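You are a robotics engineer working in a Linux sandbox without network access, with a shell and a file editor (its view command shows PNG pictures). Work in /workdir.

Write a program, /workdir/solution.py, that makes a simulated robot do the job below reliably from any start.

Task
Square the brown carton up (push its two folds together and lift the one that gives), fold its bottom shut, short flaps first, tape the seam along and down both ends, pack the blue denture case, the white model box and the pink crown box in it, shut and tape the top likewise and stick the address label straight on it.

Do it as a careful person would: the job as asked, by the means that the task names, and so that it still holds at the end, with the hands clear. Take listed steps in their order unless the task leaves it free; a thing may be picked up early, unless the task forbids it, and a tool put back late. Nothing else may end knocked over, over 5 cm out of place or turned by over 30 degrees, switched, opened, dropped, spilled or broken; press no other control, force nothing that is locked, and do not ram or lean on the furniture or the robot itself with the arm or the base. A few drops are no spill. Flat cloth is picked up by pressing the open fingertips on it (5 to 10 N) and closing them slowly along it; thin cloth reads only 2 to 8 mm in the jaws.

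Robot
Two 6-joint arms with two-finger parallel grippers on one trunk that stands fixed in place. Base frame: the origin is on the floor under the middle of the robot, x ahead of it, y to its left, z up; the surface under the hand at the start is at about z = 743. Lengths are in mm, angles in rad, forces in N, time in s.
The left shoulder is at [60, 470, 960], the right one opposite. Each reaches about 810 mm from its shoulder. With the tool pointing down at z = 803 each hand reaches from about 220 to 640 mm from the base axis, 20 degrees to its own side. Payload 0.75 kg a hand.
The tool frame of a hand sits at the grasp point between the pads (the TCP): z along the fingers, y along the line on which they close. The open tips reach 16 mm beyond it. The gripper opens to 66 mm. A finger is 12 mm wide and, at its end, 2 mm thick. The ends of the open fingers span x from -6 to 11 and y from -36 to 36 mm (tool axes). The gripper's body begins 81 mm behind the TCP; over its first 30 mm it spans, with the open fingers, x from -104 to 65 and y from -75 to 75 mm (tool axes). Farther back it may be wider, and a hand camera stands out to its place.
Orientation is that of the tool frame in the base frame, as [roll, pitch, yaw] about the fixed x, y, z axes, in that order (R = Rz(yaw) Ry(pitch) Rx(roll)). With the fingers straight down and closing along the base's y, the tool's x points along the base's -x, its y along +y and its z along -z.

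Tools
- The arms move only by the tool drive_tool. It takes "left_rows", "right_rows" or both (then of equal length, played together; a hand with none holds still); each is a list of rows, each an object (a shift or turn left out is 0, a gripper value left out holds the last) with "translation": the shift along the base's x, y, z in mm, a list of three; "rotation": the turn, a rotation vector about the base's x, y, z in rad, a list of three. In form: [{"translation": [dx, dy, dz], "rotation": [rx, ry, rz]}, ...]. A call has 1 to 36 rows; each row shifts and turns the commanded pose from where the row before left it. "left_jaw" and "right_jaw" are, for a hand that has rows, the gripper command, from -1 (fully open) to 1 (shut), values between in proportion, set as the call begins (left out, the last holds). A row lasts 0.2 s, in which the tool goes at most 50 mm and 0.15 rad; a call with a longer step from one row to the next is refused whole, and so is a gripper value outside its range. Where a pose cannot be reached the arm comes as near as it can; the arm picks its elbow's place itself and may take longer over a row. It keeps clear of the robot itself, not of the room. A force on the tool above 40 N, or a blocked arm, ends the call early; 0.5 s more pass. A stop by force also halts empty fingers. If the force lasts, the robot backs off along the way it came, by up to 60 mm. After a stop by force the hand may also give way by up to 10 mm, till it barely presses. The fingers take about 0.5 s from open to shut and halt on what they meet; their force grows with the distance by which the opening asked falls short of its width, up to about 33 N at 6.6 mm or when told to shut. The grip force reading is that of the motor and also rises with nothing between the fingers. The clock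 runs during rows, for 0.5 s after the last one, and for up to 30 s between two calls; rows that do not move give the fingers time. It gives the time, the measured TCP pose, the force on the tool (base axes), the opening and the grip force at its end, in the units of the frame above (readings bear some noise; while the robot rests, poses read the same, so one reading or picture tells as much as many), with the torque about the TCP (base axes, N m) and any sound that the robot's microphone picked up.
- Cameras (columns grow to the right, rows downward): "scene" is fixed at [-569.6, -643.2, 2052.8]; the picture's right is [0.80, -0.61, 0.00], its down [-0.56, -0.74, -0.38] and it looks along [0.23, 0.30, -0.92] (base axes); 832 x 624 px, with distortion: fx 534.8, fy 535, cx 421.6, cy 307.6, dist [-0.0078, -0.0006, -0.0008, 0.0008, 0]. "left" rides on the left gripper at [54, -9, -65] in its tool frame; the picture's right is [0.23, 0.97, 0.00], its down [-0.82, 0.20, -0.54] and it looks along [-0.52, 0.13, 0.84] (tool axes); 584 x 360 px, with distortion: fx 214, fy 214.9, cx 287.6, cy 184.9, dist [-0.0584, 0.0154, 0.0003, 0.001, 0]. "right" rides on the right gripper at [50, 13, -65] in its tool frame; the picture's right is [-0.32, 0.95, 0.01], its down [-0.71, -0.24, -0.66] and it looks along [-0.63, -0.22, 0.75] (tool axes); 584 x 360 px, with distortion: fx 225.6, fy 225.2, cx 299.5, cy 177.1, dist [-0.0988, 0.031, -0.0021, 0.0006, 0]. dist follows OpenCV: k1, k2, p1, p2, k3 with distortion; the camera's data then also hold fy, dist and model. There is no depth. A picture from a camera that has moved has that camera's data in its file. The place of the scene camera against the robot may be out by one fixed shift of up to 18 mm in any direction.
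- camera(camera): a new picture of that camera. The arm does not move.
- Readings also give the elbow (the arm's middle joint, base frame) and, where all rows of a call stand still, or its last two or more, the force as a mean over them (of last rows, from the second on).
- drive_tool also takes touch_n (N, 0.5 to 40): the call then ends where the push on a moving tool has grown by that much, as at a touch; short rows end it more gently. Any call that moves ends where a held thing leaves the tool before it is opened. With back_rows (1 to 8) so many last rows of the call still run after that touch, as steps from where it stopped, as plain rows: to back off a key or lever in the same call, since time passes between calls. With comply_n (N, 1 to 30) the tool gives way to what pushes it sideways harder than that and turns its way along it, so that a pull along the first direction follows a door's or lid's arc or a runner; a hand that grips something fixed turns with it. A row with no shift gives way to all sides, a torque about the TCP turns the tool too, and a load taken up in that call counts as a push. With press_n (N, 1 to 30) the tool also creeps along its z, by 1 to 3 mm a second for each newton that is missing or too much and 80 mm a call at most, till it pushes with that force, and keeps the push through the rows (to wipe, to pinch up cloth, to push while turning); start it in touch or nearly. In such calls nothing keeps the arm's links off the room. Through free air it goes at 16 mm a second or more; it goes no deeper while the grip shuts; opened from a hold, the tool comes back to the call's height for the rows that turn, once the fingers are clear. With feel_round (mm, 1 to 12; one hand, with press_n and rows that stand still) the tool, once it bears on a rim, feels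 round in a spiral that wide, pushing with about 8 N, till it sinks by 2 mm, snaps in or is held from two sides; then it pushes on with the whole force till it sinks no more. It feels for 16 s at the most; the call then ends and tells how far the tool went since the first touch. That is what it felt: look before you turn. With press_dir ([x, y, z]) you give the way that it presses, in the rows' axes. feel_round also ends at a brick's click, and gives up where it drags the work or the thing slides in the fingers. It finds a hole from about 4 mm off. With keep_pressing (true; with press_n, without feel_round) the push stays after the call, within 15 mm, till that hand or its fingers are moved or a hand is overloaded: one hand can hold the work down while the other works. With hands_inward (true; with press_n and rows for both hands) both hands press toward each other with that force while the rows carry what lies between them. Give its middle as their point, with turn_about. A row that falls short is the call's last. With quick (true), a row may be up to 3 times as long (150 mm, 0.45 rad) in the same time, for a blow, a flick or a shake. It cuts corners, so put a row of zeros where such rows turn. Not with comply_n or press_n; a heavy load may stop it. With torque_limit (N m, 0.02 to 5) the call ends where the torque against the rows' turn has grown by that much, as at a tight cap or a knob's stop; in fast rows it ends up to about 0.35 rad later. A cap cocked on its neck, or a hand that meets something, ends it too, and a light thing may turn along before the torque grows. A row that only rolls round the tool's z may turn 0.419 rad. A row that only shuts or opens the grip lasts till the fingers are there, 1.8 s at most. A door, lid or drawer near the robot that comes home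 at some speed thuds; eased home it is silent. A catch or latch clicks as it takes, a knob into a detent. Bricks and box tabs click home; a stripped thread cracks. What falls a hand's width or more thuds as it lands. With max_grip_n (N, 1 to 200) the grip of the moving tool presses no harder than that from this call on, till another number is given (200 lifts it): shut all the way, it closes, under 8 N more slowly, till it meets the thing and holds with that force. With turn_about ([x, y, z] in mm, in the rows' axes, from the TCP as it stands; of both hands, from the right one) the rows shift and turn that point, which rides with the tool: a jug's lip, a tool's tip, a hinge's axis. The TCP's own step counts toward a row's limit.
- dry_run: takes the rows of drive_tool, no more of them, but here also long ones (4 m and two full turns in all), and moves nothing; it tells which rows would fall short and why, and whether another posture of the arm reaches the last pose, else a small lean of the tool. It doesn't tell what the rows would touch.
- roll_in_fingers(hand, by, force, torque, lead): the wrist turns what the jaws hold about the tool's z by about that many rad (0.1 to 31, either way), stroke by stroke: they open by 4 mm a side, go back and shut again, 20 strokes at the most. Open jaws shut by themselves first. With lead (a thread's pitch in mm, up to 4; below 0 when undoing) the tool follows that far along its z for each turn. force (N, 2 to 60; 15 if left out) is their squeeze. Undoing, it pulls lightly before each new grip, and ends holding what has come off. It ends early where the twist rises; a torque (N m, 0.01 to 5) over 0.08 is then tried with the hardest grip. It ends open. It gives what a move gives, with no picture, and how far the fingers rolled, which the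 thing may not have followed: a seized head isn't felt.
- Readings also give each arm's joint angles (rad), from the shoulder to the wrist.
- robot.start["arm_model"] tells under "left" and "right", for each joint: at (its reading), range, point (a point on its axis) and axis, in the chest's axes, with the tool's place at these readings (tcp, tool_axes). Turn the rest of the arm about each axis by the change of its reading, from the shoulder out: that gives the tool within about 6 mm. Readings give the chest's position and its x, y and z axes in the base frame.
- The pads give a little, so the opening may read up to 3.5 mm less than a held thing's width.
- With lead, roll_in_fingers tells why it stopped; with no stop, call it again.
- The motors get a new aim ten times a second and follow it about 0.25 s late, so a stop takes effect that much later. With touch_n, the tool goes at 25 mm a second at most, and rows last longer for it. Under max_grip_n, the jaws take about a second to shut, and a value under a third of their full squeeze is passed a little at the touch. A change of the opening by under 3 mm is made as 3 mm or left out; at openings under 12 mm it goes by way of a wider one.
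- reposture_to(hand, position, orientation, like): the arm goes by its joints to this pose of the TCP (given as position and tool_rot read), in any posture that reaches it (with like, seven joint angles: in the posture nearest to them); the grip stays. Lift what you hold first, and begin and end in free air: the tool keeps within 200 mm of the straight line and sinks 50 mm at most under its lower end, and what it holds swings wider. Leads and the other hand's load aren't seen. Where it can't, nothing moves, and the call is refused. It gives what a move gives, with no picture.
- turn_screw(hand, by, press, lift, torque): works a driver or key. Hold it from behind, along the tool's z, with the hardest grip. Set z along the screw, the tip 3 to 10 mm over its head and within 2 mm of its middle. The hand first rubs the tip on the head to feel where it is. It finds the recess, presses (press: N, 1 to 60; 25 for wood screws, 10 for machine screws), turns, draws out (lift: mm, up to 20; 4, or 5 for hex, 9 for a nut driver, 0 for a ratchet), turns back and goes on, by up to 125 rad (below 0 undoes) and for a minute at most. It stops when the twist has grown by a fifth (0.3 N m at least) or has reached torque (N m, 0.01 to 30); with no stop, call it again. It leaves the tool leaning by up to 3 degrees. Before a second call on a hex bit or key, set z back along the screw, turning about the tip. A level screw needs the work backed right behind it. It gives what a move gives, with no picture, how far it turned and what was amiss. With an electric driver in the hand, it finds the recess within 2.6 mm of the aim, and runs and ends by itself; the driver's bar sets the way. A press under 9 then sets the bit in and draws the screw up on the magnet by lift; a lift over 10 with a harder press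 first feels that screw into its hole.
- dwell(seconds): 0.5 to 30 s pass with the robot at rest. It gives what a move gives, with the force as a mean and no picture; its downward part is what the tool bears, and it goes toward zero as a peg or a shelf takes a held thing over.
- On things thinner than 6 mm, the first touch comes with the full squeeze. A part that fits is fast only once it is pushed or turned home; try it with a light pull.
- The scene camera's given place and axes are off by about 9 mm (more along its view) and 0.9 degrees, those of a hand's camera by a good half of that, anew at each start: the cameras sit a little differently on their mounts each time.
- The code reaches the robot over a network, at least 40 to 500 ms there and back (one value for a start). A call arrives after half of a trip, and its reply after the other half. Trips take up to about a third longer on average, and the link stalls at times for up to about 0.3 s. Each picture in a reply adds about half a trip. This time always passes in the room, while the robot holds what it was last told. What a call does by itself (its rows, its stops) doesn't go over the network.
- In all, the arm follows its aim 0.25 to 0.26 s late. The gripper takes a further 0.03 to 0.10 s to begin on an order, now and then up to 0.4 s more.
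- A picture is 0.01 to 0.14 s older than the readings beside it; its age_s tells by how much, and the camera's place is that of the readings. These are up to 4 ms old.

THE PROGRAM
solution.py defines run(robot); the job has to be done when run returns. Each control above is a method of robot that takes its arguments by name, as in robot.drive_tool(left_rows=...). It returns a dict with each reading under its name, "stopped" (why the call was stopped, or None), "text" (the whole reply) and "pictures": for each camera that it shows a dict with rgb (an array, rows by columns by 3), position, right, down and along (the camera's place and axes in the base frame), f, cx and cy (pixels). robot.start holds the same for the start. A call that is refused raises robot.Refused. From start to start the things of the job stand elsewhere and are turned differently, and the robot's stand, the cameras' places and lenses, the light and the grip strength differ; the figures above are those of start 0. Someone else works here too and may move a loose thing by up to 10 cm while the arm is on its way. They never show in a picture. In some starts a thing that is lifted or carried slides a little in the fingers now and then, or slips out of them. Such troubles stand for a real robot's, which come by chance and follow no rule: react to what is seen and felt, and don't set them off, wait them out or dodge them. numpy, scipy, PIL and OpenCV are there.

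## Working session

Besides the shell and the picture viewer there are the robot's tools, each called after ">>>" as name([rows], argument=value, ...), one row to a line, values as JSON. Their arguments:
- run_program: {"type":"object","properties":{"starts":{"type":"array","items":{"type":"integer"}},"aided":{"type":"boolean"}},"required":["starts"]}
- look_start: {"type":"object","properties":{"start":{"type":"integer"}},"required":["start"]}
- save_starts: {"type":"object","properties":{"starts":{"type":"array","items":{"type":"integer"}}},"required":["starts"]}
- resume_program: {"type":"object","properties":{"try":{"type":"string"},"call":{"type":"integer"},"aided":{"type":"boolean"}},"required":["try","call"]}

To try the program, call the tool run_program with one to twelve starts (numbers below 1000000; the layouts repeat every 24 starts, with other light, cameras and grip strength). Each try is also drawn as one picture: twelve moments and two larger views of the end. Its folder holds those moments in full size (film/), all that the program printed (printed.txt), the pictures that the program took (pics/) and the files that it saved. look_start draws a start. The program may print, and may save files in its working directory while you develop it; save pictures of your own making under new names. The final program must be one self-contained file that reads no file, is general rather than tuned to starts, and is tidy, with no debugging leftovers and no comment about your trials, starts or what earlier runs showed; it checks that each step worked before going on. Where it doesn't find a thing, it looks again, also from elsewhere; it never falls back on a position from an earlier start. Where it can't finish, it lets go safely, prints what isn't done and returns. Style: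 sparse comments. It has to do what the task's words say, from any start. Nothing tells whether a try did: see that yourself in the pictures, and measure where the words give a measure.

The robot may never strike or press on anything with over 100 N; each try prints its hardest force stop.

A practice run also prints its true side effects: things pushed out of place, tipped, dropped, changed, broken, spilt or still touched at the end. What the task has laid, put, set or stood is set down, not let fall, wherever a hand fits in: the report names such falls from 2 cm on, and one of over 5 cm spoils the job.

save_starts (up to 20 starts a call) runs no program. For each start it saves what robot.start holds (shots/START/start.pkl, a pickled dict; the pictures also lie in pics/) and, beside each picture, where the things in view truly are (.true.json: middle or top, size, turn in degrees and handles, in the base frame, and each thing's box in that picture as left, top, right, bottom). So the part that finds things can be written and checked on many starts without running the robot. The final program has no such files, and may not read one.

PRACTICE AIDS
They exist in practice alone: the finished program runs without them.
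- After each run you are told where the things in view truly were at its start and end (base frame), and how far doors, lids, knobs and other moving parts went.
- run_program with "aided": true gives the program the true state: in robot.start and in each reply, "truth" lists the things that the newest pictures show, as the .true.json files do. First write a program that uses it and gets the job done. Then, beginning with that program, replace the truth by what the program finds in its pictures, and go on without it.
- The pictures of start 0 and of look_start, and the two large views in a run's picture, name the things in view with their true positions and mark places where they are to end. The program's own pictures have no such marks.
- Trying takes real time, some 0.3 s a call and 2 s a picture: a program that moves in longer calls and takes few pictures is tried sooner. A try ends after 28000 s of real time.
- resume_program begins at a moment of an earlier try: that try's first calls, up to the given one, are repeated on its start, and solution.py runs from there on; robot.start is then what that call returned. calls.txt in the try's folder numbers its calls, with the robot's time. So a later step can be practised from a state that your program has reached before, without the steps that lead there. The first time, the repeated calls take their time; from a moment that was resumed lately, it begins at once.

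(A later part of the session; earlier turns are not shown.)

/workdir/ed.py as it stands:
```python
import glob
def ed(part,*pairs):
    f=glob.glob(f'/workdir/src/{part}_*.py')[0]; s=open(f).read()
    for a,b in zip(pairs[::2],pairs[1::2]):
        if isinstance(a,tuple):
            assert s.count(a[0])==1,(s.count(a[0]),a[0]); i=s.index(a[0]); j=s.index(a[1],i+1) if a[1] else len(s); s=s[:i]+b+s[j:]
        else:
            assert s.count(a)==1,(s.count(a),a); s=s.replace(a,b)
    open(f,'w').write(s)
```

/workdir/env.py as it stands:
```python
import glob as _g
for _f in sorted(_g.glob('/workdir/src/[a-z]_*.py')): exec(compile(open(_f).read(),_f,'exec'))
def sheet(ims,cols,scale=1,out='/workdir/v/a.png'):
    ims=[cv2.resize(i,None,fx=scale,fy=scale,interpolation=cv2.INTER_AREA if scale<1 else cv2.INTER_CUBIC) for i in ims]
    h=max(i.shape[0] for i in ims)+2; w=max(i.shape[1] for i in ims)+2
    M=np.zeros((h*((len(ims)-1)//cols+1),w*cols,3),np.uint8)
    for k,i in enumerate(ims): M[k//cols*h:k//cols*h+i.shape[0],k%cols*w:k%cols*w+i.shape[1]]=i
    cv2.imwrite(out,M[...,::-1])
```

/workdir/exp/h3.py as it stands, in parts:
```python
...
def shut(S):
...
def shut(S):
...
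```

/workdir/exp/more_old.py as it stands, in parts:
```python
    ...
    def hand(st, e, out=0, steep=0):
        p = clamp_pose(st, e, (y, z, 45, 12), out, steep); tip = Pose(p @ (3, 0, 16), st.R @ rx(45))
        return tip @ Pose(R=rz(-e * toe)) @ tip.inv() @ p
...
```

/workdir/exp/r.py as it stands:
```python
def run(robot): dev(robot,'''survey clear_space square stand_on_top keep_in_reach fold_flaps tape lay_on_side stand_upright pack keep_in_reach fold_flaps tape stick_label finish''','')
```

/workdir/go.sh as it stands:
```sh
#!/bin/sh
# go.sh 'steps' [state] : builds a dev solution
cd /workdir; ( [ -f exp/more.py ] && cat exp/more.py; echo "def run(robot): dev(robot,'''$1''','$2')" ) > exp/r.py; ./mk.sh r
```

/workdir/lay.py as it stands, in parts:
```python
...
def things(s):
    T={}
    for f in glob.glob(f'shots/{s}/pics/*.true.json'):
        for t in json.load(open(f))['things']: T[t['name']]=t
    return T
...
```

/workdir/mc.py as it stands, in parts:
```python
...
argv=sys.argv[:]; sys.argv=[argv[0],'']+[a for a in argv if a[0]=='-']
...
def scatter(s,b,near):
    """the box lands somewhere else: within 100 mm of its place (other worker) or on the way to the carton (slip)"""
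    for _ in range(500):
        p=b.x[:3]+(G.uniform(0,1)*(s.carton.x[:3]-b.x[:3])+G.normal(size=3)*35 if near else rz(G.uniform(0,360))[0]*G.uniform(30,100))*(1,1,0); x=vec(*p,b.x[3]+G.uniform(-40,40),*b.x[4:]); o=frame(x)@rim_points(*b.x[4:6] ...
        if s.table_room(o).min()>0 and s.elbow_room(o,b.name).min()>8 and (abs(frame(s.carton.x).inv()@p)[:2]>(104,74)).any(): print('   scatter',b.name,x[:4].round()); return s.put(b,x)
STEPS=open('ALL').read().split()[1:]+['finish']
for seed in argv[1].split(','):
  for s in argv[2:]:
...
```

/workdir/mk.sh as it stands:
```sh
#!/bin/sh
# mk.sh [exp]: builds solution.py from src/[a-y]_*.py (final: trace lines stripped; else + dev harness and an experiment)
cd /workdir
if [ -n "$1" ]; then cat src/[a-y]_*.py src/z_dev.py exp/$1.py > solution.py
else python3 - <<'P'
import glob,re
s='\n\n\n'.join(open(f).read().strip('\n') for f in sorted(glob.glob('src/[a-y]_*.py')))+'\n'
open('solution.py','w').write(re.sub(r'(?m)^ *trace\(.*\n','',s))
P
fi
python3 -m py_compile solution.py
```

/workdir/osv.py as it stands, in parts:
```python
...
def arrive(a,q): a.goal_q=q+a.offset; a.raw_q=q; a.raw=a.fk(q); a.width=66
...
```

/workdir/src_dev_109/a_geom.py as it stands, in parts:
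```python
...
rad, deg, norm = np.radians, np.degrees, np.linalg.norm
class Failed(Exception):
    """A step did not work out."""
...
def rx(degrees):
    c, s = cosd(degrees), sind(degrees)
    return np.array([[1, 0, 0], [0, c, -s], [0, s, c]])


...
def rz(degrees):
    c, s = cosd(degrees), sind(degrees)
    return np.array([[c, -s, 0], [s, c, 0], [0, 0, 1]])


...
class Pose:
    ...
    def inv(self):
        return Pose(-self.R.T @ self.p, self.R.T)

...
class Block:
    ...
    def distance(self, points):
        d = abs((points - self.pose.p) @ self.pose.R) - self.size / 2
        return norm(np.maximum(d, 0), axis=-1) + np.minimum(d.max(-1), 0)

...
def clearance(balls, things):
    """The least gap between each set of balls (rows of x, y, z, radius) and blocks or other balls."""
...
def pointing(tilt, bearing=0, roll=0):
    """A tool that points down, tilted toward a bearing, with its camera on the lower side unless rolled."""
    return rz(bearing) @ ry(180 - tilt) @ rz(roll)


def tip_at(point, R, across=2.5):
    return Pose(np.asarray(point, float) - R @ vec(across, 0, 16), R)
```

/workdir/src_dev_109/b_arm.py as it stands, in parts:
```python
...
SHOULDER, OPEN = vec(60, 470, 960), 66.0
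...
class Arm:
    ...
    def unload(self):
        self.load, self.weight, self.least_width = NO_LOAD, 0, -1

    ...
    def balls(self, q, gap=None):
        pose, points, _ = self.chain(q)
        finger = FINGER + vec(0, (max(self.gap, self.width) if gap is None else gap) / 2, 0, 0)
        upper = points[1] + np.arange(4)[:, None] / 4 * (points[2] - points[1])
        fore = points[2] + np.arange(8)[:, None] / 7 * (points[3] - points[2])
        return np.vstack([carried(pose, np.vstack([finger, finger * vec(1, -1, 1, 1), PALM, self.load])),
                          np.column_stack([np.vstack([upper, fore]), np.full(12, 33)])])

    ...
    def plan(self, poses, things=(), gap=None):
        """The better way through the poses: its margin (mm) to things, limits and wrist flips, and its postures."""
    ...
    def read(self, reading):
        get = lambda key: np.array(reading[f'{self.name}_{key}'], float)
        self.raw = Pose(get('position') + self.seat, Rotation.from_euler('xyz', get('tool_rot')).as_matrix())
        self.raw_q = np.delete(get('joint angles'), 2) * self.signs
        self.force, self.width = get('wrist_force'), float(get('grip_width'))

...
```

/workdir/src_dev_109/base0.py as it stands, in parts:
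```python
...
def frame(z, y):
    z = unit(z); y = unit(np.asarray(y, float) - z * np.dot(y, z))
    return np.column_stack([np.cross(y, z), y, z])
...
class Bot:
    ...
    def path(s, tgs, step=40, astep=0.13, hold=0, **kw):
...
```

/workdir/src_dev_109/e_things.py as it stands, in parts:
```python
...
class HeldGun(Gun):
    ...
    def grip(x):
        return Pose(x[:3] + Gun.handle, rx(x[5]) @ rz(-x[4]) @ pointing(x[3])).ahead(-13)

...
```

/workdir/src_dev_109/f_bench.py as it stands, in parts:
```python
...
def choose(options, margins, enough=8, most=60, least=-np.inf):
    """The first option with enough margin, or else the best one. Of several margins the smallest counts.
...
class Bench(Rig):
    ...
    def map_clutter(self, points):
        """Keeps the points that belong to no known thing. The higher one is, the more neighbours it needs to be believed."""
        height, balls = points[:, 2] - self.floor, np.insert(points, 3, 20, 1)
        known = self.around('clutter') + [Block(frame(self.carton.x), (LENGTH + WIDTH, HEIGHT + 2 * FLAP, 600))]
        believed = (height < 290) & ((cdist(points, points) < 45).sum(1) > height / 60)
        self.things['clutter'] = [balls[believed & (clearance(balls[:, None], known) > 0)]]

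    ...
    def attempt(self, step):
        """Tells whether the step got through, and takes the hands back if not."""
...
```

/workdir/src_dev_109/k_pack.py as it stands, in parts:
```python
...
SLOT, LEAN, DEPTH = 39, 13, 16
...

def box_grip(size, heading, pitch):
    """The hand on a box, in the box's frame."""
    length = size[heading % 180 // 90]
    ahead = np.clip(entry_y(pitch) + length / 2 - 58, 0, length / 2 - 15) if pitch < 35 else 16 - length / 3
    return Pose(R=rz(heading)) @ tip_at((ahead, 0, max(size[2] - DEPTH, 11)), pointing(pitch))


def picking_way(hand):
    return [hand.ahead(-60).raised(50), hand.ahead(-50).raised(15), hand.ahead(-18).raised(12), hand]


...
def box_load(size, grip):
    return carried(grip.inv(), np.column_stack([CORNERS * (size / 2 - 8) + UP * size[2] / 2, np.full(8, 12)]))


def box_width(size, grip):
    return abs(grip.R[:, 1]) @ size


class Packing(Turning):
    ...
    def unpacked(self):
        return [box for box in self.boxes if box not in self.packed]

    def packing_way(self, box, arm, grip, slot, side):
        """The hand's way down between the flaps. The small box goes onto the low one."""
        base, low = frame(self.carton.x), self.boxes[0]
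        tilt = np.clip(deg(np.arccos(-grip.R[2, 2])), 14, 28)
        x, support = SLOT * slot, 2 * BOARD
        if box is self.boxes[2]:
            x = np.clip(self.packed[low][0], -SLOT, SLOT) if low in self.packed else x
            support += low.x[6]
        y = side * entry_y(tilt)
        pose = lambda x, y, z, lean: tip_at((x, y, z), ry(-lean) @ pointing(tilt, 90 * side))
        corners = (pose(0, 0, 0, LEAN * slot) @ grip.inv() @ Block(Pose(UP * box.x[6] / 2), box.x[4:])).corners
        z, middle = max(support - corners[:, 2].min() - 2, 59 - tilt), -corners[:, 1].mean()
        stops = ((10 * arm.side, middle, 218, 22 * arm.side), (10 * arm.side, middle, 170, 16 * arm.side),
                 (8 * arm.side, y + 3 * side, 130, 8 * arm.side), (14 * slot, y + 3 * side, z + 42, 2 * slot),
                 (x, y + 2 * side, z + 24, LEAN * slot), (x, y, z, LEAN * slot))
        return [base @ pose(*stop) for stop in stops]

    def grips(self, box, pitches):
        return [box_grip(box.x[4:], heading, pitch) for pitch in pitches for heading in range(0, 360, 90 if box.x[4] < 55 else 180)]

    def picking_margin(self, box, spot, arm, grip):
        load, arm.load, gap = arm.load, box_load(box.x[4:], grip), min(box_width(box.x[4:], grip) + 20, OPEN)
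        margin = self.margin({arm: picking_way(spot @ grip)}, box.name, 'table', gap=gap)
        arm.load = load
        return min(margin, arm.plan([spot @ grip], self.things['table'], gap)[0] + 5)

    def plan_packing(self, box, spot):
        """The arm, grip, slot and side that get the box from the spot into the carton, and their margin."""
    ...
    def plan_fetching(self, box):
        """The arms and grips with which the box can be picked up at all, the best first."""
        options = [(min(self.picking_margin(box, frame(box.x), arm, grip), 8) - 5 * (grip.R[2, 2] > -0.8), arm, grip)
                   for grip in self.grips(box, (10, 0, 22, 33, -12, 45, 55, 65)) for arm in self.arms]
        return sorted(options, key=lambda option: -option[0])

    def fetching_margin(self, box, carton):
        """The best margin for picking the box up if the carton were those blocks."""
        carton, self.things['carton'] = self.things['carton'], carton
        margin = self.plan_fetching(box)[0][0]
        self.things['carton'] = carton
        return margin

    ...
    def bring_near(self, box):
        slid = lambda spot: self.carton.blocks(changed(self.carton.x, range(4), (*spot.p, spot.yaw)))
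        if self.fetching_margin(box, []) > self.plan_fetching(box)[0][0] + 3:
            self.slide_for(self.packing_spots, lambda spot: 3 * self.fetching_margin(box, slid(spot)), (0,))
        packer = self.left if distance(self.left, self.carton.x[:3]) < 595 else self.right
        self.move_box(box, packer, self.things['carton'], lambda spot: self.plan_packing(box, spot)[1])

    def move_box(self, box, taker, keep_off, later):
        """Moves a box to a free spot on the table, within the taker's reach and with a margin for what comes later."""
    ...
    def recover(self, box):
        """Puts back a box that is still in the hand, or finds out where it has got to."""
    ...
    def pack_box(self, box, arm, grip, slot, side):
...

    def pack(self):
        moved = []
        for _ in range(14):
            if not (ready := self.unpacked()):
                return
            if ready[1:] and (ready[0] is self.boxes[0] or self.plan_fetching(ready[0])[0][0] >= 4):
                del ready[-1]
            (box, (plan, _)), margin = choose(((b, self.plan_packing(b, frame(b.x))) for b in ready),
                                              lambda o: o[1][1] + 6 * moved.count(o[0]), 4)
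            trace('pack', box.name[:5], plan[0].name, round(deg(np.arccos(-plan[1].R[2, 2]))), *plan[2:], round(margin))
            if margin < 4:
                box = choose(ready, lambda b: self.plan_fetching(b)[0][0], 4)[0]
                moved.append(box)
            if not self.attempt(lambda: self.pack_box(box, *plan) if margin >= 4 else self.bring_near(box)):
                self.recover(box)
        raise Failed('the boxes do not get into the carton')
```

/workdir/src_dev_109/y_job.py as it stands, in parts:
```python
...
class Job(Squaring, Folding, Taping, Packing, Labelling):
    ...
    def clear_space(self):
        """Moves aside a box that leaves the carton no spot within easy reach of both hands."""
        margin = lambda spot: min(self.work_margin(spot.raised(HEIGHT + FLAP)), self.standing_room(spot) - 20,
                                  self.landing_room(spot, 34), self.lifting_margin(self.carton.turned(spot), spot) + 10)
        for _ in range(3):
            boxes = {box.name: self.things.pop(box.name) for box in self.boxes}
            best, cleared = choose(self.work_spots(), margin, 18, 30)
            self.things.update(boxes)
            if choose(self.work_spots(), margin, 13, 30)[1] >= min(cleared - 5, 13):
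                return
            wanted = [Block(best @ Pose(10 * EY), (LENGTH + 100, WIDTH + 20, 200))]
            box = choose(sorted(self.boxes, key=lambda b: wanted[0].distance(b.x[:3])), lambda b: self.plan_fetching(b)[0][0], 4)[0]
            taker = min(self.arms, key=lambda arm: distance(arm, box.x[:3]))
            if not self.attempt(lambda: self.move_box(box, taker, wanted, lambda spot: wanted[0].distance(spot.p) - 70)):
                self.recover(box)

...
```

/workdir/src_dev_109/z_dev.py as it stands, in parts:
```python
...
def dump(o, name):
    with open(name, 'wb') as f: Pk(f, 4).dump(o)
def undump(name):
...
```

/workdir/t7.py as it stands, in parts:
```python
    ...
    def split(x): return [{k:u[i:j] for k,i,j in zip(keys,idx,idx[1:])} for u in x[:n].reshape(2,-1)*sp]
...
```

```bash
cd /workdir && export OMP_NUM_THREADS=1 && grep -n -A5 -E "^def (pointing|tip_at|filled)" src/*.py | cut -d- -f3- | head -40; cat dry_more.py | head -40; cat mc2.sh; cat > t32.py <<'E'
exec(open('/workdir/t1.py').read())
trace=lambda *a:0
out=[]
for s in list(range(212,236))+list(range(100,112))+[284,293]:
    job=undump(f'data/j{s}.pkl'); job.map_clutter(job.things["clutter"][0][:,:3]); r=[]
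    th=dict(job.things)
    for b in job.boxes:
        job.things={k:v for k,v in th.items() if k==b.name or k not in [o.name for o in job.boxes]}; job.things['carton']=[]
        m,a,g=job.plan_fetching(b)[0]
        if m<3: r.append('%s %s m%.0f tilt %.0f'%(b.name[:4],b.x[[0,1,3]].round(),m,deg(np.arccos(-g.R[2,2]))))
    if r: print(s,r,job.label.x.round(),flush=True)
E
time python3 t32.py
```

```text
src/a_geom.py:201:def filled(poses, step=60, spin=0.35):
    """The poses with further ones between them."""
    out = poses[:1]
    for a, b in zip(poses, poses[1:]):
        n = a.steps_to(b, step, spin)
        out += [a.toward(b, i / n) for i in range(1, n)] + [b]

src/a_geom.py:210:def pointing(tilt, bearing=0, roll=0):
    """A tool that points down, tilted toward a bearing, with its camera on the lower side unless rolled."""
    return rz(bearing) @ ry(180 - tilt) @ rz(roll)


src/a_geom.py:215:def tip_at(point, R, across=2.5):
    return Pose(np.asarray(point, float) - R @ vec(across, 0, 16), R)


HeldGun.find=lambda s,v:(changed(s.x,[3,4],(job.sw,0)),1)
class _O:
    def __init__(s,*a,**k): pass
    def refine(s,x,*a): return x,1
    def sweep(s,x,*a): return [x]
Outline=_O
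_p=Rig.play
def _play(s,tracks,pushes=None,gaps=None,**o):
    r=_p(s,tracks,pushes,gaps,**o); s.heard='rip, rip'; names=[f.name for f in traceback.extract_stack()]
    if 'take_gun' in names and s.right.gap==0: s.right.width=20
    return r
Rig.play=_play
Taping.bare_spots=lambda s:(setattr(s.carton,"taped",True),s.put(s.carton,changed(s.carton.x,range(5,9),90)),s.locate_carton(),[s.look(s.carton.rim @ (-104 * a.side, 0, -10), [a], 290, 2, (40, 48, 32)) for a in s.free_arms()],vec())[-1]
def inverted(s):
    s.carton=s.carton.turned(next(s.spots(s.work_cost,range(-100,-40,8)))); s.put(s.carton,changed(s.carton.x,range(5,9),90)); s.carton.taped=True
    for a in s.arms: arrive(a,a.ik(Pose((300,480*a.side,1060),pointing(0)),vec(0,0,2,0,1,0)))
Job.inverted=inverted
_p2=Rig.play
def _play2(s,*a,**o):
    r=_p2(s,*a,**o)
    if {'pack','move_box'} & {f.name for f in traceback.extract_stack()}:
        for a in s.arms:
            if a.gap==0: a.width=getattr(s,"ww",50)
    return r
Rig.play=_play2
_bn=Packing.bring_near
def bn(s,b):
    s.n=getattr(s,'n',0)+1
    if s.n==6: print('Setback many relays')
    _bn(s,b)
Packing.bring_near=bn
Rig.hop=lambda s,a,q,*_:(setattr(a,"adrift",False),Rig.play(s,{a:between(a.goal_q,q)},hop=1))[1]
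_pu=Packing.pick_up
def pu(s,b,a,g): s.ww=box_width(b.x[4:],g); _pu(s,b,a,g)
Packing.pick_up=pu
_O.best=lambda s,x,o:x
_lf=Label.find
Label.find=lambda s,v,a,f:(changed(s.x,3,job.carton.x[3]) if f>job.floor+5 else s.x,1)
_cl=Turning.clamp
def cl(s,ways,gap):
#!/bin/bash
# mc2.sh seeds: all states on two CPUs, prints only the lines with remarks
cd /workdir; export OMP_NUM_THREADS=1
python3 mc.py $1 $(seq 0 2 23) $(seq 100 2 111) $(seq 212 2 235) > /tmp/m1 2>&1 & python3 mc.py $1 $(seq 1 2 23) $(seq 101 2 111) $(seq 213 2 235) > /tmp/m2 2>&1; wait
cat /tmp/m1 /tmp/m2 | grep -v 'sl [0-9]$' | cut -c1-330; cat /tmp/m1 /tmp/m2 | wc -l
215 ['pink [552. 156. 107.] m-7 tilt 55'] [631. 159. 812.   4.]
221 ['pink [595. 102.  24.] m-5 tilt 45'] [688. 143. 825.  16.]
229 ['whit [586. -13. 160.] m-9 tilt 65'] [597. 101. 821.  -5.]
101 ['pink [595. 101.  25.] m-8 tilt 33'] [688. 143. 822.  16.]
109 ['whit [584. -15. 160.] m-9 tilt 65'] [596. 100. 820.  -6.]
293 ['pink [595. 101.  24.] m-7 tilt 33'] [688. 142. 825.  16.]
real	0m6.118s
user	0m6.058s
sys	0m0.044s
```

```bash
cd /workdir && export OMP_NUM_THREADS=1 && cat > t33.py <<'E'
exec(open('/workdir/t1.py').read())
trace=lambda *a:0
for s,k in ((215,2),(221,2),(229,1),(109,1),(293,2)):
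    job=undump(f'data/j{s}.pkl'); job.map_clutter(job.things["clutter"][0][:,:3]); b=job.boxes[k]
    job.things={k:v for k,v in job.things.items() if k==b.name or k not in [o.name for o in job.boxes]}; job.things['carton']=[]
    print(s,b.name,b.x.round(), (frame(job.label.x).inv()@b.x[:3]).round())
    for lean,twist in ((0,0),(10,0),(20,0),(0,12),(0,24)):
        r=[]
        for sg,pitch,h in itertools.product((1,-1),(10, 0, 22, 33, -12, 45, 55, 65,72),range(0,360,90 if k==2 else 180)):
            g=box_grip(b.x[4:],h,pitch); tip=Pose(g@(2.5,0,16)); g=tip@Pose(R=rz(h+sg*twist)@rx(sg*lean)@rz(-h))@tip.inv()@g
            for a in job.arms: r.append((round(job.picking_margin(b,frame(b.x),a,g)),a.name,h,pitch,sg,g))
        r.sort(key=lambda t:-t[0]); m,n,h,p,sg,g=r[0]; a=job.arms[n=='right']; tr=a.plan(picking_way(frame(b.x)@g))[1]; a.load=box_load(b.x[4:],g); B=np.array([a.balls(q,min(66,box_width(b.x[4:],g)+20)) for q in tr]); a.unload()
        worst=min(((clearance(B[:,:,None],th).min(),nm,np.unravel_index(clearance(B[:,:,None],th).argmin(),B.shape[:2])) for nm,th in job.things.items() if th and nm not in(b.name,'table')))
        print('  ',lean,twist,[t[:5] for t in r[:3]],round(worst[0]),worst[1],[int(v) for v in worst[2]],len(tr))
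E
time python3 t33.py; python3 osv.py 110 282; cat runs/110_start282/printed.txt
```

```text
215 pink crown box [552. 156. 738. 107.  43.  36.  24.] [-79.   3. -74.]
   0 0 [(-2, 'left', 270, 55, 1), (-2, 'left', 270, 55, -1), (-4, 'left', 270, 45, 1)] -2 clutter [2, 30] 4
   10 0 [(-1, 'left', 270, 55, -1), (-2, 'left', 270, 55, 1), (-4, 'left', 270, 45, -1)] -1 clutter [2, 26] 4
   20 0 [(-2, 'left', 270, 55, -1), (-3, 'left', 270, 55, 1), (-5, 'left', 270, 45, 1)] -2 clutter [2, 26] 4
   0 12 [(-2, 'left', 270, 55, -1), (-3, 'left', 270, 55, 1), (-4, 'left', 270, 45, -1)] -2 clutter [2, 26] 4
   0 24 [(-4, 'left', 270, 55, -1), (-5, 'left', 270, 55, 1), (-6, 'left', 270, 45, -1)] -4 clutter [2, 26] 4
221 pink crown box [595. 102. 749.  24.  48.  39.  28.] [-101.  -14.  -76.]
   0 0 [(0, 'left', 0, 45, 1), (0, 'left', 0, 45, -1), (-6, 'left', 270, 65, 1)] 38 address label [2, 30] 4
   10 0 [(11, 'left', 0, 22, -1), (11, 'left', 0, 33, -1), (10, 'left', 0, 45, -1)] 31 address label [3, 10] 4
   20 0 [(5, 'left', 270, 10, 1), (5, 'left', 180, 0, 1), (5, 'left', 270, 22, 1)] 7 address label [3, 3] 4
   0 12 [(15, 'left', 0, 45, -1), (13, 'left', 0, 55, -1), (9, 'left', 0, 33, -1)] 38 address label [2, 30] 4
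   0 24 [(17, 'left', 0, 33, -1), (16, 'left', 0, 45, -1), (13, 'left', 270, 55, 1)] 27 address label [3, 3] 4
229 white model box [586. -13. 744. 160.  74.  51.  45.] [  -1. -115.  -78.]
   0 0 [(-4, 'left', 180, 65, 1), (-4, 'left', 180, 72, 1), (-4, 'left', 180, 65, -1)] -4 feeder [3, 2] 4
   10 0 [(1, 'left', 180, 45, 1), (1, 'left', 180, 55, 1), (0, 'left', 180, 65, 1)] 1 feeder [3, 3] 4
   20 0 [(4, 'left', 180, 65, 1), (2, 'left', 180, 55, 1), (1, 'right', 180, 45, 1)] 4 feeder [3, 2] 4
   0 12 [(3, 'left', 180, 65, 1), (2, 'left', 180, 55, 1), (-7, 'left', 180, 72, -1)] 4 feeder [3, 2] 4
   0 24 [(8, 'right', 180, 55, 1), (6, 'right', 180, 45, 1), (6, 'right', 180, 65, 1)] 11 feeder [3, 1] 4
109 white model box [584. -15. 742. 160.  73.  51.  45.] [  -0. -115.  -77.]
   0 0 [(-4, 'left', 180, 65, 1), (-4, 'left', 180, 72, 1), (-4, 'left', 180, 65, -1)] -4 feeder [3, 2] 4
   10 0 [(1, 'left', 180, 45, 1), (0, 'left', 180, 55, 1), (-1, 'left', 180, 65, 1)] 1 feeder [3, 3] 4
   20 0 [(4, 'left', 180, 65, 1), (2, 'left', 180, 55, 1), (1, 'right', 180, 45, 1)] 4 feeder [3, 2] 4
   0 12 [(3, 'left', 180, 65, 1), (2, 'left', 180, 55, 1), (-1, 'left', 180, 45, 1)] 4 feeder [3, 2] 4
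   0 24 [(8, 'right', 180, 55, 1), (6, 'right', 180, 45, 1), (5, 'right', 180, 65, 1)] 11 feeder [3, 1] 4
293 pink crown box [595. 101. 749.  24.  48.  39.  27.] [-101.  -14.  -76.]
   0 0 [(-7, 'left', 270, 33, 1), (-7, 'left', 270, 55, 1), (-7, 'left', 270, 65, 1)] -7 address label [3, 5] 4
   10 0 [(10, 'left', 0, 22, -1), (10, 'left', 0, 33, -1), (10, 'left', 0, 45, -1)] 31 address label [3, 10] 4
   20 0 [(4, 'left', 270, 10, 1), (4, 'left', 180, 0, 1), (4, 'left', 270, 22, 1)] 7 address label [3, 3] 4
   0 12 [(14, 'left', 0, 45, -1), (12, 'left', 0, 55, -1), (8, 'left', 0, 33, -1)] 39 address label [2, 30] 4
   0 24 [(16, 'left', 0, 33, -1), (15, 'left', 0, 45, -1), (12, 'left', 270, 55, 1)] 28 address label [3, 3] 4
282 [ 342. -126.  742.  -90.] [[322.0, 212.0], [412.0, 157.0], [556.0, 10.0], [530.0, -355.0]] [-0.4  0.2 -0.5  2.7 -2.  -1.7]
Setback: a thing has slipped out of the right hand.
Setback: the white model box is not where it was.
Setback: the pink crown box is out of reach.
Setback: the pink crown box is out of reach.
Setback: the pink crown box is out of reach.
real	0m2.822s
user	0m2.769s
sys	0m0.052s
```

```bash
cd /workdir && export OMP_NUM_THREADS=1 && cat > mp.py <<'E'
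"""pack-only Monte Carlo: mp.py seeds states ; caches data/p{s}.pkl"""
exec(open('/workdir/mc.py').read().split("for seed in argv[1]")[0])
order=[]; _pb=Packing.pack_box; _pk=Packing.pick_up
def pb(s,b,*a): _pb(s,b,*a); order[-1]=order[-1].upper()
def pk(s,b,a,g):
    m=s.picking_margin(b,frame(b.x),a,g); order.append(b.name[0]+('%.0f'%m if m<-2 else '')+'~'*int(abs(g.R[:,1]).max()<.99)); _pk(s,b,a,g)
Packing.pack_box=pb; Packing.pick_up=pk
for s in argv[2:]:
  if s[0]=='-': continue
  if not os.path.exists(f'data/p{s}.pkl'):
    G=np.random.default_rng([1,int(s)]); job=undump(f'data/j{s}.pkl'); job.robot=Fake; job.map_clutter(job.things["clutter"][0][:,:3])
    for a in job.arms: arrive(a,a.goal_q)
    with cl_.redirect_stdout(io.StringIO()):
        for step in STEPS[:STEPS.index('pack')]: getattr(job,step)()
    job.robot=None; dump(job,f'data/p{s}.pkl')
  res=[]
  for seed in map(int,argv[1].split(',')):
    G=np.random.default_rng([seed,int(s)]); job=undump(f'data/p{s}.pkl'); job.robot=Fake; order.clear(); out=io.StringIO()
    with cl_.redirect_stdout(sys.stdout if '-x' in argv else out):
        try:
            if seed: scatter(job,job.boxes[seed%3],seed>6)
            job.pack()
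        except Failed as e: order.append('!FAIL')
    res.append(''.join(order)+'*'*('Setback' in out.getvalue()))
  print(s,*res,flush=True)
E
time timeout 570 python3 mp.py 0 $(seq 212 235) 282 284 293
```

```text
212 WbBP
213 BWP
214 WBP
215 bBwWpP
216 BwWP
217 BWP
218 bBwWpP
219 bBwWpP
220 bBwWpP
221 bBwWpP
222 BWP
223 BwWpP
224 BWP
225 wWbBpP
226 BWP
227 BWP
228 BwWP
229 bBPw-4W
230 bBwWP
231 BWP
232 BWP
233 bBwWPTraceback (most recent call last):
  File "/workdir/mp.py", line 14, in <module>
    for step in STEPS[:STEPS.index('pack')]: getattr(job,step)()
                                             ~~~~~~~~~~~~~~~~~^^
  File "<string>", line 9, in g
  File "/workdir/src/h_square.py", line 139, in square
    self.locate_carton()
    ~~~~~~~~~~~~~~~~~~^^
  File "/workdir/src/f_bench.py", line 205, in locate_carton
    return self.locate(self.carton, self.free_arms(), self.carton.middle(self.carton.x).p[2] - self.floor, 370, 300)
           ~~~~~~~~~~~^^^^^^^^^^^^^^^^^^^^^^^^^^^^^^^^^^^^^^^^^^^^^^^^^^^^^^^^^^^^^^^^^^^^^^^^^^^^^^^^^^^^^^^^^^^^^^
  File "/workdir/src/f_bench.py", line 168, in locate
    views += self.look(place + UP * height, arms, away + 30 * attempt, attempt)
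             ~~~~~~~~~^^^^^^^^^^^^^^^^^^^^^^^^^^^^^^^^^^^^^^^^^^^^^^^^^^^^^^^^^
  File "/workdir/src/f_bench.py", line 160, in look
    self.reach({arm: [choose(options, lambda pose: arm.plan([pose], others, OPEN)[0], 20)[0]]}, OPEN)
    ~~~~~~~~~~^^^^^^^^^^^^^^^^^^^^^^^^^^^^^^^^^^^^^^^^^^^^^^^^^^^^^^^^^^^^^^^^^^^^^^^^^^^^^^^^^^^^^^^
  File "/workdir/src/b_arm.py", line 336, in reach
    self.go(arm, track[0], gap)
    ~~~~~~~^^^^^^^^^^^^^^^^^^^^
  File "/workdir/src/b_arm.py", line 311, in go
    chain = self.route(arm, goal)
  File "<string>", line 70, in ro2
  File "<string>", line 64, in ro
  File "/workdir/src/b_arm.py", line 287, in route
    raise Failed(f'no free way for the {arm.name} arm')
Failed: no free way for the right arm

real	4m10.159s
user	4m9.870s
sys	0m0.196s
```

```bash
cd /workdir && export OMP_NUM_THREADS=1 && sed -n 40,80p dry_more.py; python3 mc.py 0 234 -x 2>&1 | head -30; time timeout 400 python3 mp.py 0 235 282 284 293
```

```text
def cl(s,ways,gap):
    for a,w in ways.items():
        m,tr=a.plan(w,s.around('carton'),gap)
        if m<3:
            r=[a.room(q) for q in tr]; B=[a.balls(q,gap) for q in tr]
            print('   CL',a.name,'room',round(min(r)*100),'at',int(np.argmin(r)),[(k[:5],round(v.min()),f'{v.argmin()}/{len(v)}') for k in s.things if k!='carton' and (v:=clearance(B,s.things[k])).min()<3])
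    _cl(s,ways,gap)
Turning.clamp=cl

_tg=Taping.take_gun
def tg(s):
    s.sw=None; _tg(s); g=np.random.default_rng(int(abs(s.carton.x[:2].sum()))); s.sw=g.uniform(114,133); s.fr=g.uniform(15,28)
Taping.take_gun=tg
_p3=Rig.play
def _play3(s,tracks,*a,**o):
    if getattr(s,'sw',None) and len(s.right.load) and not s.in_hand:
        slant=lambda q:deg(np.arcsin((s.right.fk(q)@HeldGun.grip(changed(HeldGun.x,3,s.sw)).inv()).R[2,2]))
        if s.right.weight>2:
            for q in tracks.get(s.right,[]): s.sw+=slant(q)-np.clip(slant(q),-s.fr,s.fr)
            if s.right.weight==3: print('slant',round(slant(q)),'fr',round(s.fr))
    return _p3(s,tracks,*a,**o)
Rig.play=_play3
_ro=Rig.route
def ro(s,a,g):
    c=_ro(s,a,g)
    if '-r' in sys.argv and 'lay_gun' in [f.name for f in traceback.extract_stack()]: print('   route',[deg(q).round().astype(int).tolist() for q in c],'maxtilt',round(max(deg(np.arccos(-a.fk(q).R[2,2])) for p,r in zip(c,c[1:]) for q in between(p,r))))
    return c
Rig.route=ro
_ro2=Rig.route
def ro2(s,a,g):
    try: return _ro2(s,a,g)
    except Failed:
        print('   NOWAY',a.name,[(deg(q).round().astype(int).tolist(),round(a.room(q),2),[(k[:5],round(v)) for k,t in list(s.things.items())+[('arm',s.obstacles(a)[-1:])] if (v:=a.gaps([q],t)[0])<18]) for q in(a.goal_q,g)],deg(a.offset).round(1)); raise
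Rig.route=ro2
== clear_space [ 339. -124.  -90.]
== square [ 339. -124.  -90.]
   NOWAY right [([33, 3, 97, 159, -66, 214], np.float64(-0.7), []), ([51, -26, 124, 0, 48, 0], np.float64(0.79), [])] [-0.2  0.7 -2.8  2.4 -0.1 -1. ]
FAILED no free way for the right arm
0 234 0s cpu 3 sl 0
235 bBwWpP
282 bBwWpPTraceback (most recent call last):
  File "/workdir/mp.py", line 14, in <module>
    for step in STEPS[:STEPS.index('pack')]: getattr(job,step)()
                                             ~~~~~~~~~~~~~~~~~^^
  File "<string>", line 9, in g
  File "/workdir/src/h_square.py", line 139, in square
    self.locate_carton()
    ~~~~~~~~~~~~~~~~~~^^
  File "/workdir/src/f_bench.py", line 205, in locate_carton
    return self.locate(self.carton, self.free_arms(), self.carton.middle(self.carton.x).p[2] - self.floor, 370, 300)
           ~~~~~~~~~~~^^^^^^^^^^^^^^^^^^^^^^^^^^^^^^^^^^^^^^^^^^^^^^^^^^^^^^^^^^^^^^^^^^^^^^^^^^^^^^^^^^^^^^^^^^^^^^
  File "/workdir/src/f_bench.py", line 168, in locate
    views += self.look(place + UP * height, arms, away + 30 * attempt, attempt)
             ~~~~~~~~~^^^^^^^^^^^^^^^^^^^^^^^^^^^^^^^^^^^^^^^^^^^^^^^^^^^^^^^^^
  File "/workdir/src/f_bench.py", line 160, in look
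    self.reach({arm: [choose(options, lambda pose: arm.plan([pose], others, OPEN)[0], 20)[0]]}, OPEN)
    ~~~~~~~~~~^^^^^^^^^^^^^^^^^^^^^^^^^^^^^^^^^^^^^^^^^^^^^^^^^^^^^^^^^^^^^^^^^^^^^^^^^^^^^^^^^^^^^^^
  File "/workdir/src/b_arm.py", line 336, in reach
    self.go(arm, track[0], gap)
    ~~~~~~~^^^^^^^^^^^^^^^^^^^^
  File "/workdir/src/b_arm.py", line 311, in go
    chain = self.route(arm, goal)
  File "<string>", line 70, in ro2
  File "<string>", line 64, in ro
  File "/workdir/src/b_arm.py", line 287, in route
    raise Failed(f'no free way for the {arm.name} arm')
Failed: no free way for the right arm

real	0m23.567s
user	0m23.341s
sys	0m0.220s
```

```bash
cd /workdir && export OMP_NUM_THREADS=1 && sed -i 's/for a in job.arms: arrive(a,a.goal_q)/for a in job.arms: arrive(a,wrap(a.goal_q))/' mp.py && sed -i 's/        arrive(a,a.goal_q)/        arrive(a,wrap(a.goal_q))/' mc.py && (time python3 mp.py 0,1,2,3,5,7,8,9 $(seq 212 235) 282 284 293) > /tmp/base.txt 2>&1; cat /tmp/base.txt
```

```text
212 WbBP WbBP WbBP WbBP WbBP WbBP WbBP WbBP
213 BWP BWP BWP BWP BWP BWP BWpP BWP
214 WBP BWP WBP BWP WBP BWP WBP BWP
215 bBwWpP bBwWpP bBwWpP bBwWpP bBwWp-8P bBwWpP bBwWP BwWpP
216 BwWP BwWP BwWP BwWP BwWpP wBWP BwWP wWbBP
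217 BWP BWP BWpP BWP BWP BWP BWP BWP
218 bBwWpP bBwWpP bBwWpP bBwWpP bBwWpP wWbBpP bBwWpP bBwWpP
219 bBwWpP bBwWpP bBwWP bBwWpP bBwWpP bBwWpP bBwWpP bBwWpP
220 bBwWpP bBwWpP bBwWpP bBwWpP bBwWpP bBwWpP bBwW!FAIL* bBwWpP
221 bBwWpP bBwWpP bBwWp-4P bBwWpP bBwWpP WbBpP bBwWpP bBwWpP
222 BWP BwWP BWpP BWP BWP BWP BWP WbBP
223 BwWpP wBWpP BwWpP bBwWpP BwWpP BwWpP BwWpP bBwWpP
224 BWP BWP BWP BWP BWP BWP BWP WbBP
225 wWbBpP wWbBpP wWbBpP BwWpP wWbBpP WbBpP wWbBpP bBwWpP
226 BWP BWP BWP BWP BWpP BPwW BWP BWP
227 BWP BPwW BWP BWP BWP BWP BWP WbBP
228 BwWP BWP BwWpP BwWP BwWP BPwW BwWP BwWP
229 bBPw-4W bBPwW bBPw-4W bBPw-4W bBPw-4W WbBP bBPw-4W bBPw-4W
230 bBwWP bBwWP bBwWP wWbBP bBwWpP bBwWP bBwWpP bBwWP
231 BWP BWP BWP BWP BWP BWP BWP BWP
232 BWP BwWP BWP BWP BWP BPwW BWpP BWP
233 bBwWP bBwWP bBwWP bBwWP bBwWP WbBP bBwWP BwWP
234 bBwWpP bBwWpP bBwWpP bBwWpP bBwW!FAIL* bBwWpP bBwWP wWbBpP
235 bBwWpP BWpP bBwWpP BwWpP bBwWpP BWpP bBwWP BwWpP
282 bBwWpP bBwWpP bBwWpP bBwWpP bBwWpP bBwWpP bBwWP bBwWpP
284 WbBP WbBP WbBP BWP WbBP WbBP WbBP WbBP
293 bBwWp-7P bBwWp-7P bBwWpP bBwWp-7P bBwWpP WbBp-7P bBwWP wWbBp-7P

real	7m48.498s
user	7m47.994s
sys	0m0.400s
```

```bash
cd /workdir && export OMP_NUM_THREADS=1 && python3 - <<'E'
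from ed import ed
ed('k','''def box_grip(size, heading, pitch):
    """The hand on a box, in the box's frame."""''','''def box_grip(size, heading, pitch, twist):
    """The hand on a box, in the box's frame. Jaws that come a little twisted turn the box as they shut."""''',
'11)), pointing(pitch))','11)), pointing(pitch, twist))',
'''    return abs(grip.R[:, 1]) @ size
''','''    across = abs(grip.R[:, 1])
    return size[across.argmax()] / across.max()
''',
('    def grips(self','    def picking_margin'),'''    def grips(self, box, pitches, twist=0):
        headings = range(0, 360, 90 if box.x[4] < 55 else 180)
        return [box_grip(box.x[4:], heading, pitch, twist) for pitch in pitches for heading in headings]

''',
('        options = [(min(self.picking_margin(box, frame','    def fetching_margin'),'''        options = []
        for twist in (0, 13, -13) if box.x[5] < OPEN - 12 else (0,):
            if all(option[0] < 2 for option in options):
                options += [(min(self.picking_margin(box, frame(box.x), arm, grip), 8) - 5 * (grip.R[2, 2] > -0.8) - abs(twist) / 9,
                             arm, grip) for grip in self.grips(box, (10, 0, 22, 33, -12, 45, 55, 65), twist) for arm in self.arms]
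        return sorted(options, key=lambda option: -option[0])

''')
s=open('src/k_pack.py').read()
s=s[:s.index('    def pack(self):')]+'''    def next_step(self, moved):
        """The box to handle next and what to do with it. The small one goes in last, or it would be brushed off the low one."""
        small = self.boxes[2]
        ready = [box for box in self.unpacked() if box is not small] or [small]
        (box, (plan, _)), margin = choose(((b, self.plan_packing(b, frame(b.x))) for b in ready),
                                          lambda o: o[1][1] + 6 * moved.count(o[0]), 4)
        trace('pack', box.name[:5], plan[0].name, round(deg(np.arccos(-plan[1].R[2, 2]))), *plan[2:], round(margin))
        if margin >= 4:
            return box, lambda: self.pack_box(box, *plan)
        box, margin = choose(ready, lambda b: self.plan_fetching(b)[0][0], 4)
        if margin < -3 and small not in (box, *moved, *self.packed) and norm(small.x[:2] - box.x[:2]) < 130:
            moved.append(small)
            keep_off = self.things['carton'] + self.things[box.name]
            return small, lambda: self.move_box(small, self.nearest_arm(small), keep_off, lambda spot: 8)
        moved.append(box)
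        return box, lambda: self.bring_near(box)

    def pack(self):
        moved = []
        for _ in range(16):
            if not self.unpacked():
                return
            box, step = self.next_step(moved)
            if not self.attempt(step):
                self.recover(box)
        raise Failed('the boxes do not get into the carton')
'''
s=s.replace('''    def packing_way(self''','''    def nearest_arm(self, box):
        return min(self.arms, key=lambda arm: distance(arm, box.x[:3]))

    def packing_way(self''')
open('src/k_pack.py','w').write(s)
ed('y','''            taker = min(self.arms, key=lambda arm: distance(arm, box.x[:3]))
''','''            taker = self.nearest_arm(box)
''')
E
sed -n 60,105p src/k_pack.py; (time python3 mp.py 0,1,2,3,5,7,8,9 $(seq 212 235) 282 284 293) > /tmp/new.txt 2>&1; diff /tmp/base.txt /tmp/new.txt | grep '^[<>]' | sort -k2,2 -s
```

```text
    def packing_way(self, box, arm, grip, slot, side):
        """The hand's way down between the flaps. The small box goes onto the low one."""
        base, low = frame(self.carton.x), self.boxes[0]
        tilt = np.clip(deg(np.arccos(-grip.R[2, 2])), 14, 28)
        x, support = SLOT * slot, 2 * BOARD
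        if box is self.boxes[2]:
            x = np.clip(self.packed[low][0], -SLOT, SLOT) if low in self.packed else x
            support += low.x[6]
        y = side * entry_y(tilt)
        pose = lambda x, y, z, lean: tip_at((x, y, z), ry(-lean) @ pointing(tilt, 90 * side))
        corners = (pose(0, 0, 0, LEAN * slot) @ grip.inv() @ Block(Pose(UP * box.x[6] / 2), box.x[4:])).corners
        z, middle = max(support - corners[:, 2].min() - 2, 59 - tilt), -corners[:, 1].mean()
        stops = ((10 * arm.side, middle, 218, 22 * arm.side), (10 * arm.side, middle, 170, 16 * arm.side),
                 (8 * arm.side, y + 3 * side, 130, 8 * arm.side), (14 * slot, y + 3 * side, z + 42, 2 * slot),
                 (x, y + 2 * side, z + 24, LEAN * slot), (x, y, z, LEAN * slot))
        return [base @ pose(*stop) for stop in stops]

    def grips(self, box, pitches, twist=0):
        headings = range(0, 360, 90 if box.x[4] < 55 else 180)
        return [box_grip(box.x[4:], heading, pitch, twist) for pitch in pitches for heading in headings]

    def picking_margin(self, box, spot, arm, grip):
        load, arm.load, gap = arm.load, box_load(box.x[4:], grip), min(box_width(box.x[4:], grip) + 20, OPEN)
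        margin = self.margin({arm: picking_way(spot @ grip)}, box.name, 'table', gap=gap)
        arm.load = load
        return min(margin, arm.plan([spot @ grip], self.things['table'], gap)[0] + 5)

    def plan_packing(self, box, spot):
        """The arm, grip, slot and side that get the box from the spot into the carton, and their margin."""
        taken = [np.sign(self.packed[other][0]) for other in self.boxes[:2] if other in self.packed]
        slots = (taken + [1])[:1] if box is self.boxes[2] else [slot for slot in (-1, 1) if slot not in taken]

        def entry(arm, grip):
            return choose(itertools.product(slots, (1, -1)),
                          lambda how: self.margin({arm: self.packing_way(box, arm, grip, *how)}, 'carton'))

        (arm, grip), margin = choose(
            ((arm, grip) for grip in self.grips(box, (22, 16, 28, 10, 34, 3)) for arm in self.arms),
            (lambda option: self.picking_margin(box, spot, *option), lambda option: entry(*option)[1]))
        return (arm, grip, *entry(arm, grip)[0]), margin

    def plan_fetching(self, box):
        """The arms and grips with which the box can be picked up at all, the best first."""
        options = []
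        for twist in (0, 13, -13) if box.x[5] < OPEN - 12 else (0,):
            if all(option[0] < 2 for option in options):
< 215 bBwWpP bBwWpP bBwWpP bBwWpP bBwWp-8P bBwWpP bBwWP BwWpP
> 215 bBwWpP bBwWpP bBwWp~P bBwWpP bBwWp~P bBwWpP bBwWP BwWpP
< 220 bBwWpP bBwWpP bBwWpP bBwWpP bBwWpP bBwWpP bBwW!FAIL* bBwWpP
> 220 bBwWpP bBwWpP bBwWpP bBwWpP bBwWpP bBwWpP bBwWp~P bBwWpP
< 221 bBwWpP bBwWpP bBwWp-4P bBwWpP bBwWpP WbBpP bBwWpP bBwWpP
> 221 bBwWp~P bBwWp~P bBwWp~P bBwWp~P bBwWpP WbBp~P bBwWpP bBwWp~P
< 223 BwWpP wBWpP BwWpP bBwWpP BwWpP BwWpP BwWpP bBwWpP
> 223 BwWpP wBWpP BwWp~P bBwWpP BwWpP BwWpP BwWpP bBwWpP
< 226 BWP BWP BWP BWP BWpP BPwW BWP BWP
> 226 BWP BWP BWP BWP BWp~P BwWpP BWP BWP
< 227 BWP BPwW BWP BWP BWP BWP BWP WbBP
> 227 BWP Bpw~WP BWP BWP BWP BWP BWP WbBP
< 228 BwWP BWP BwWpP BwWP BwWP BPwW BwWP BwWP
> 228 BwWP BWP BwWpP BwWP BwWP BwWP BwWP BwWP
< 229 bBPw-4W bBPwW bBPw-4W bBPw-4W bBPw-4W WbBP bBPw-4W bBPw-4W
> 229 bBw~WP bBwWP bBw~WP bBw~WP bBw~WP WbBP bBw~WP bBw~WP
< 232 BWP BwWP BWP BWP BWP BPwW BWpP BWP
> 232 BWP BwWP BWP BWP BWP BwWP BWpP BWP
< 234 bBwWpP bBwWpP bBwWpP bBwWpP bBwW!FAIL* bBwWpP bBwWP wWbBpP
> 234 bBwWpP bBwWpP bBwWpP bBwWpP bBwWp~P bBwWpP bBwWP wWbBpP
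< 293 bBwWp-7P bBwWp-7P bBwWpP bBwWp-7P bBwWpP WbBp-7P bBwWP wWbBp-7P
> 293 bBwWp~P bBwWp~P bBwWpP bBwWp~P bBwWpP WbBp~P bBwWP wWbBp~P
< real	7m48.498s
> real	6m59.519s
< sys	0m0.400s
> sys	0m0.388s
< user	7m47.994s
> user	6m58.993s
```

```bash
cd /workdir && export OMP_NUM_THREADS=1 && python3 - <<'E'
from ed import ed
ed('k','''    return Pose(R=rz(heading)) @ tip_at((ahead, 0, max(size[2] - DEPTH, 11)), pointing(pitch, twist))
''','''    hand = tip_at((ahead, 0, max(size[2] - DEPTH, 11)), pointing(pitch))
    return Pose(R=rz(heading)) @ Pose(hand.p, rz(twist) @ hand.R)
''')
E
python3 mp.py 0,1,2,5,8 215 220 227 229 234 293; ./go.sh "survey clear_space square stand_on_top keep_in_reach fold_flaps tape lay_on_side stand_upright pack finish"
```

```text
215 bBwWpP bBwWpP bBwWp~P bBwWp~P bBwWP
220 bBwWpP bBwWpP bBwWpP bBwWpP bBwWp~P
227 BWP Bpw~WP BWP BWP BWP
229 bBw~WP bBwWP bBw~WP bBw~WP bBw~WP
234 bBwWpP bBwWpP bBwWpP bBwWp~P bBwWP
293 bBwWp~P bBwWp~P bBwWpP bBwWpP bBwWP
```

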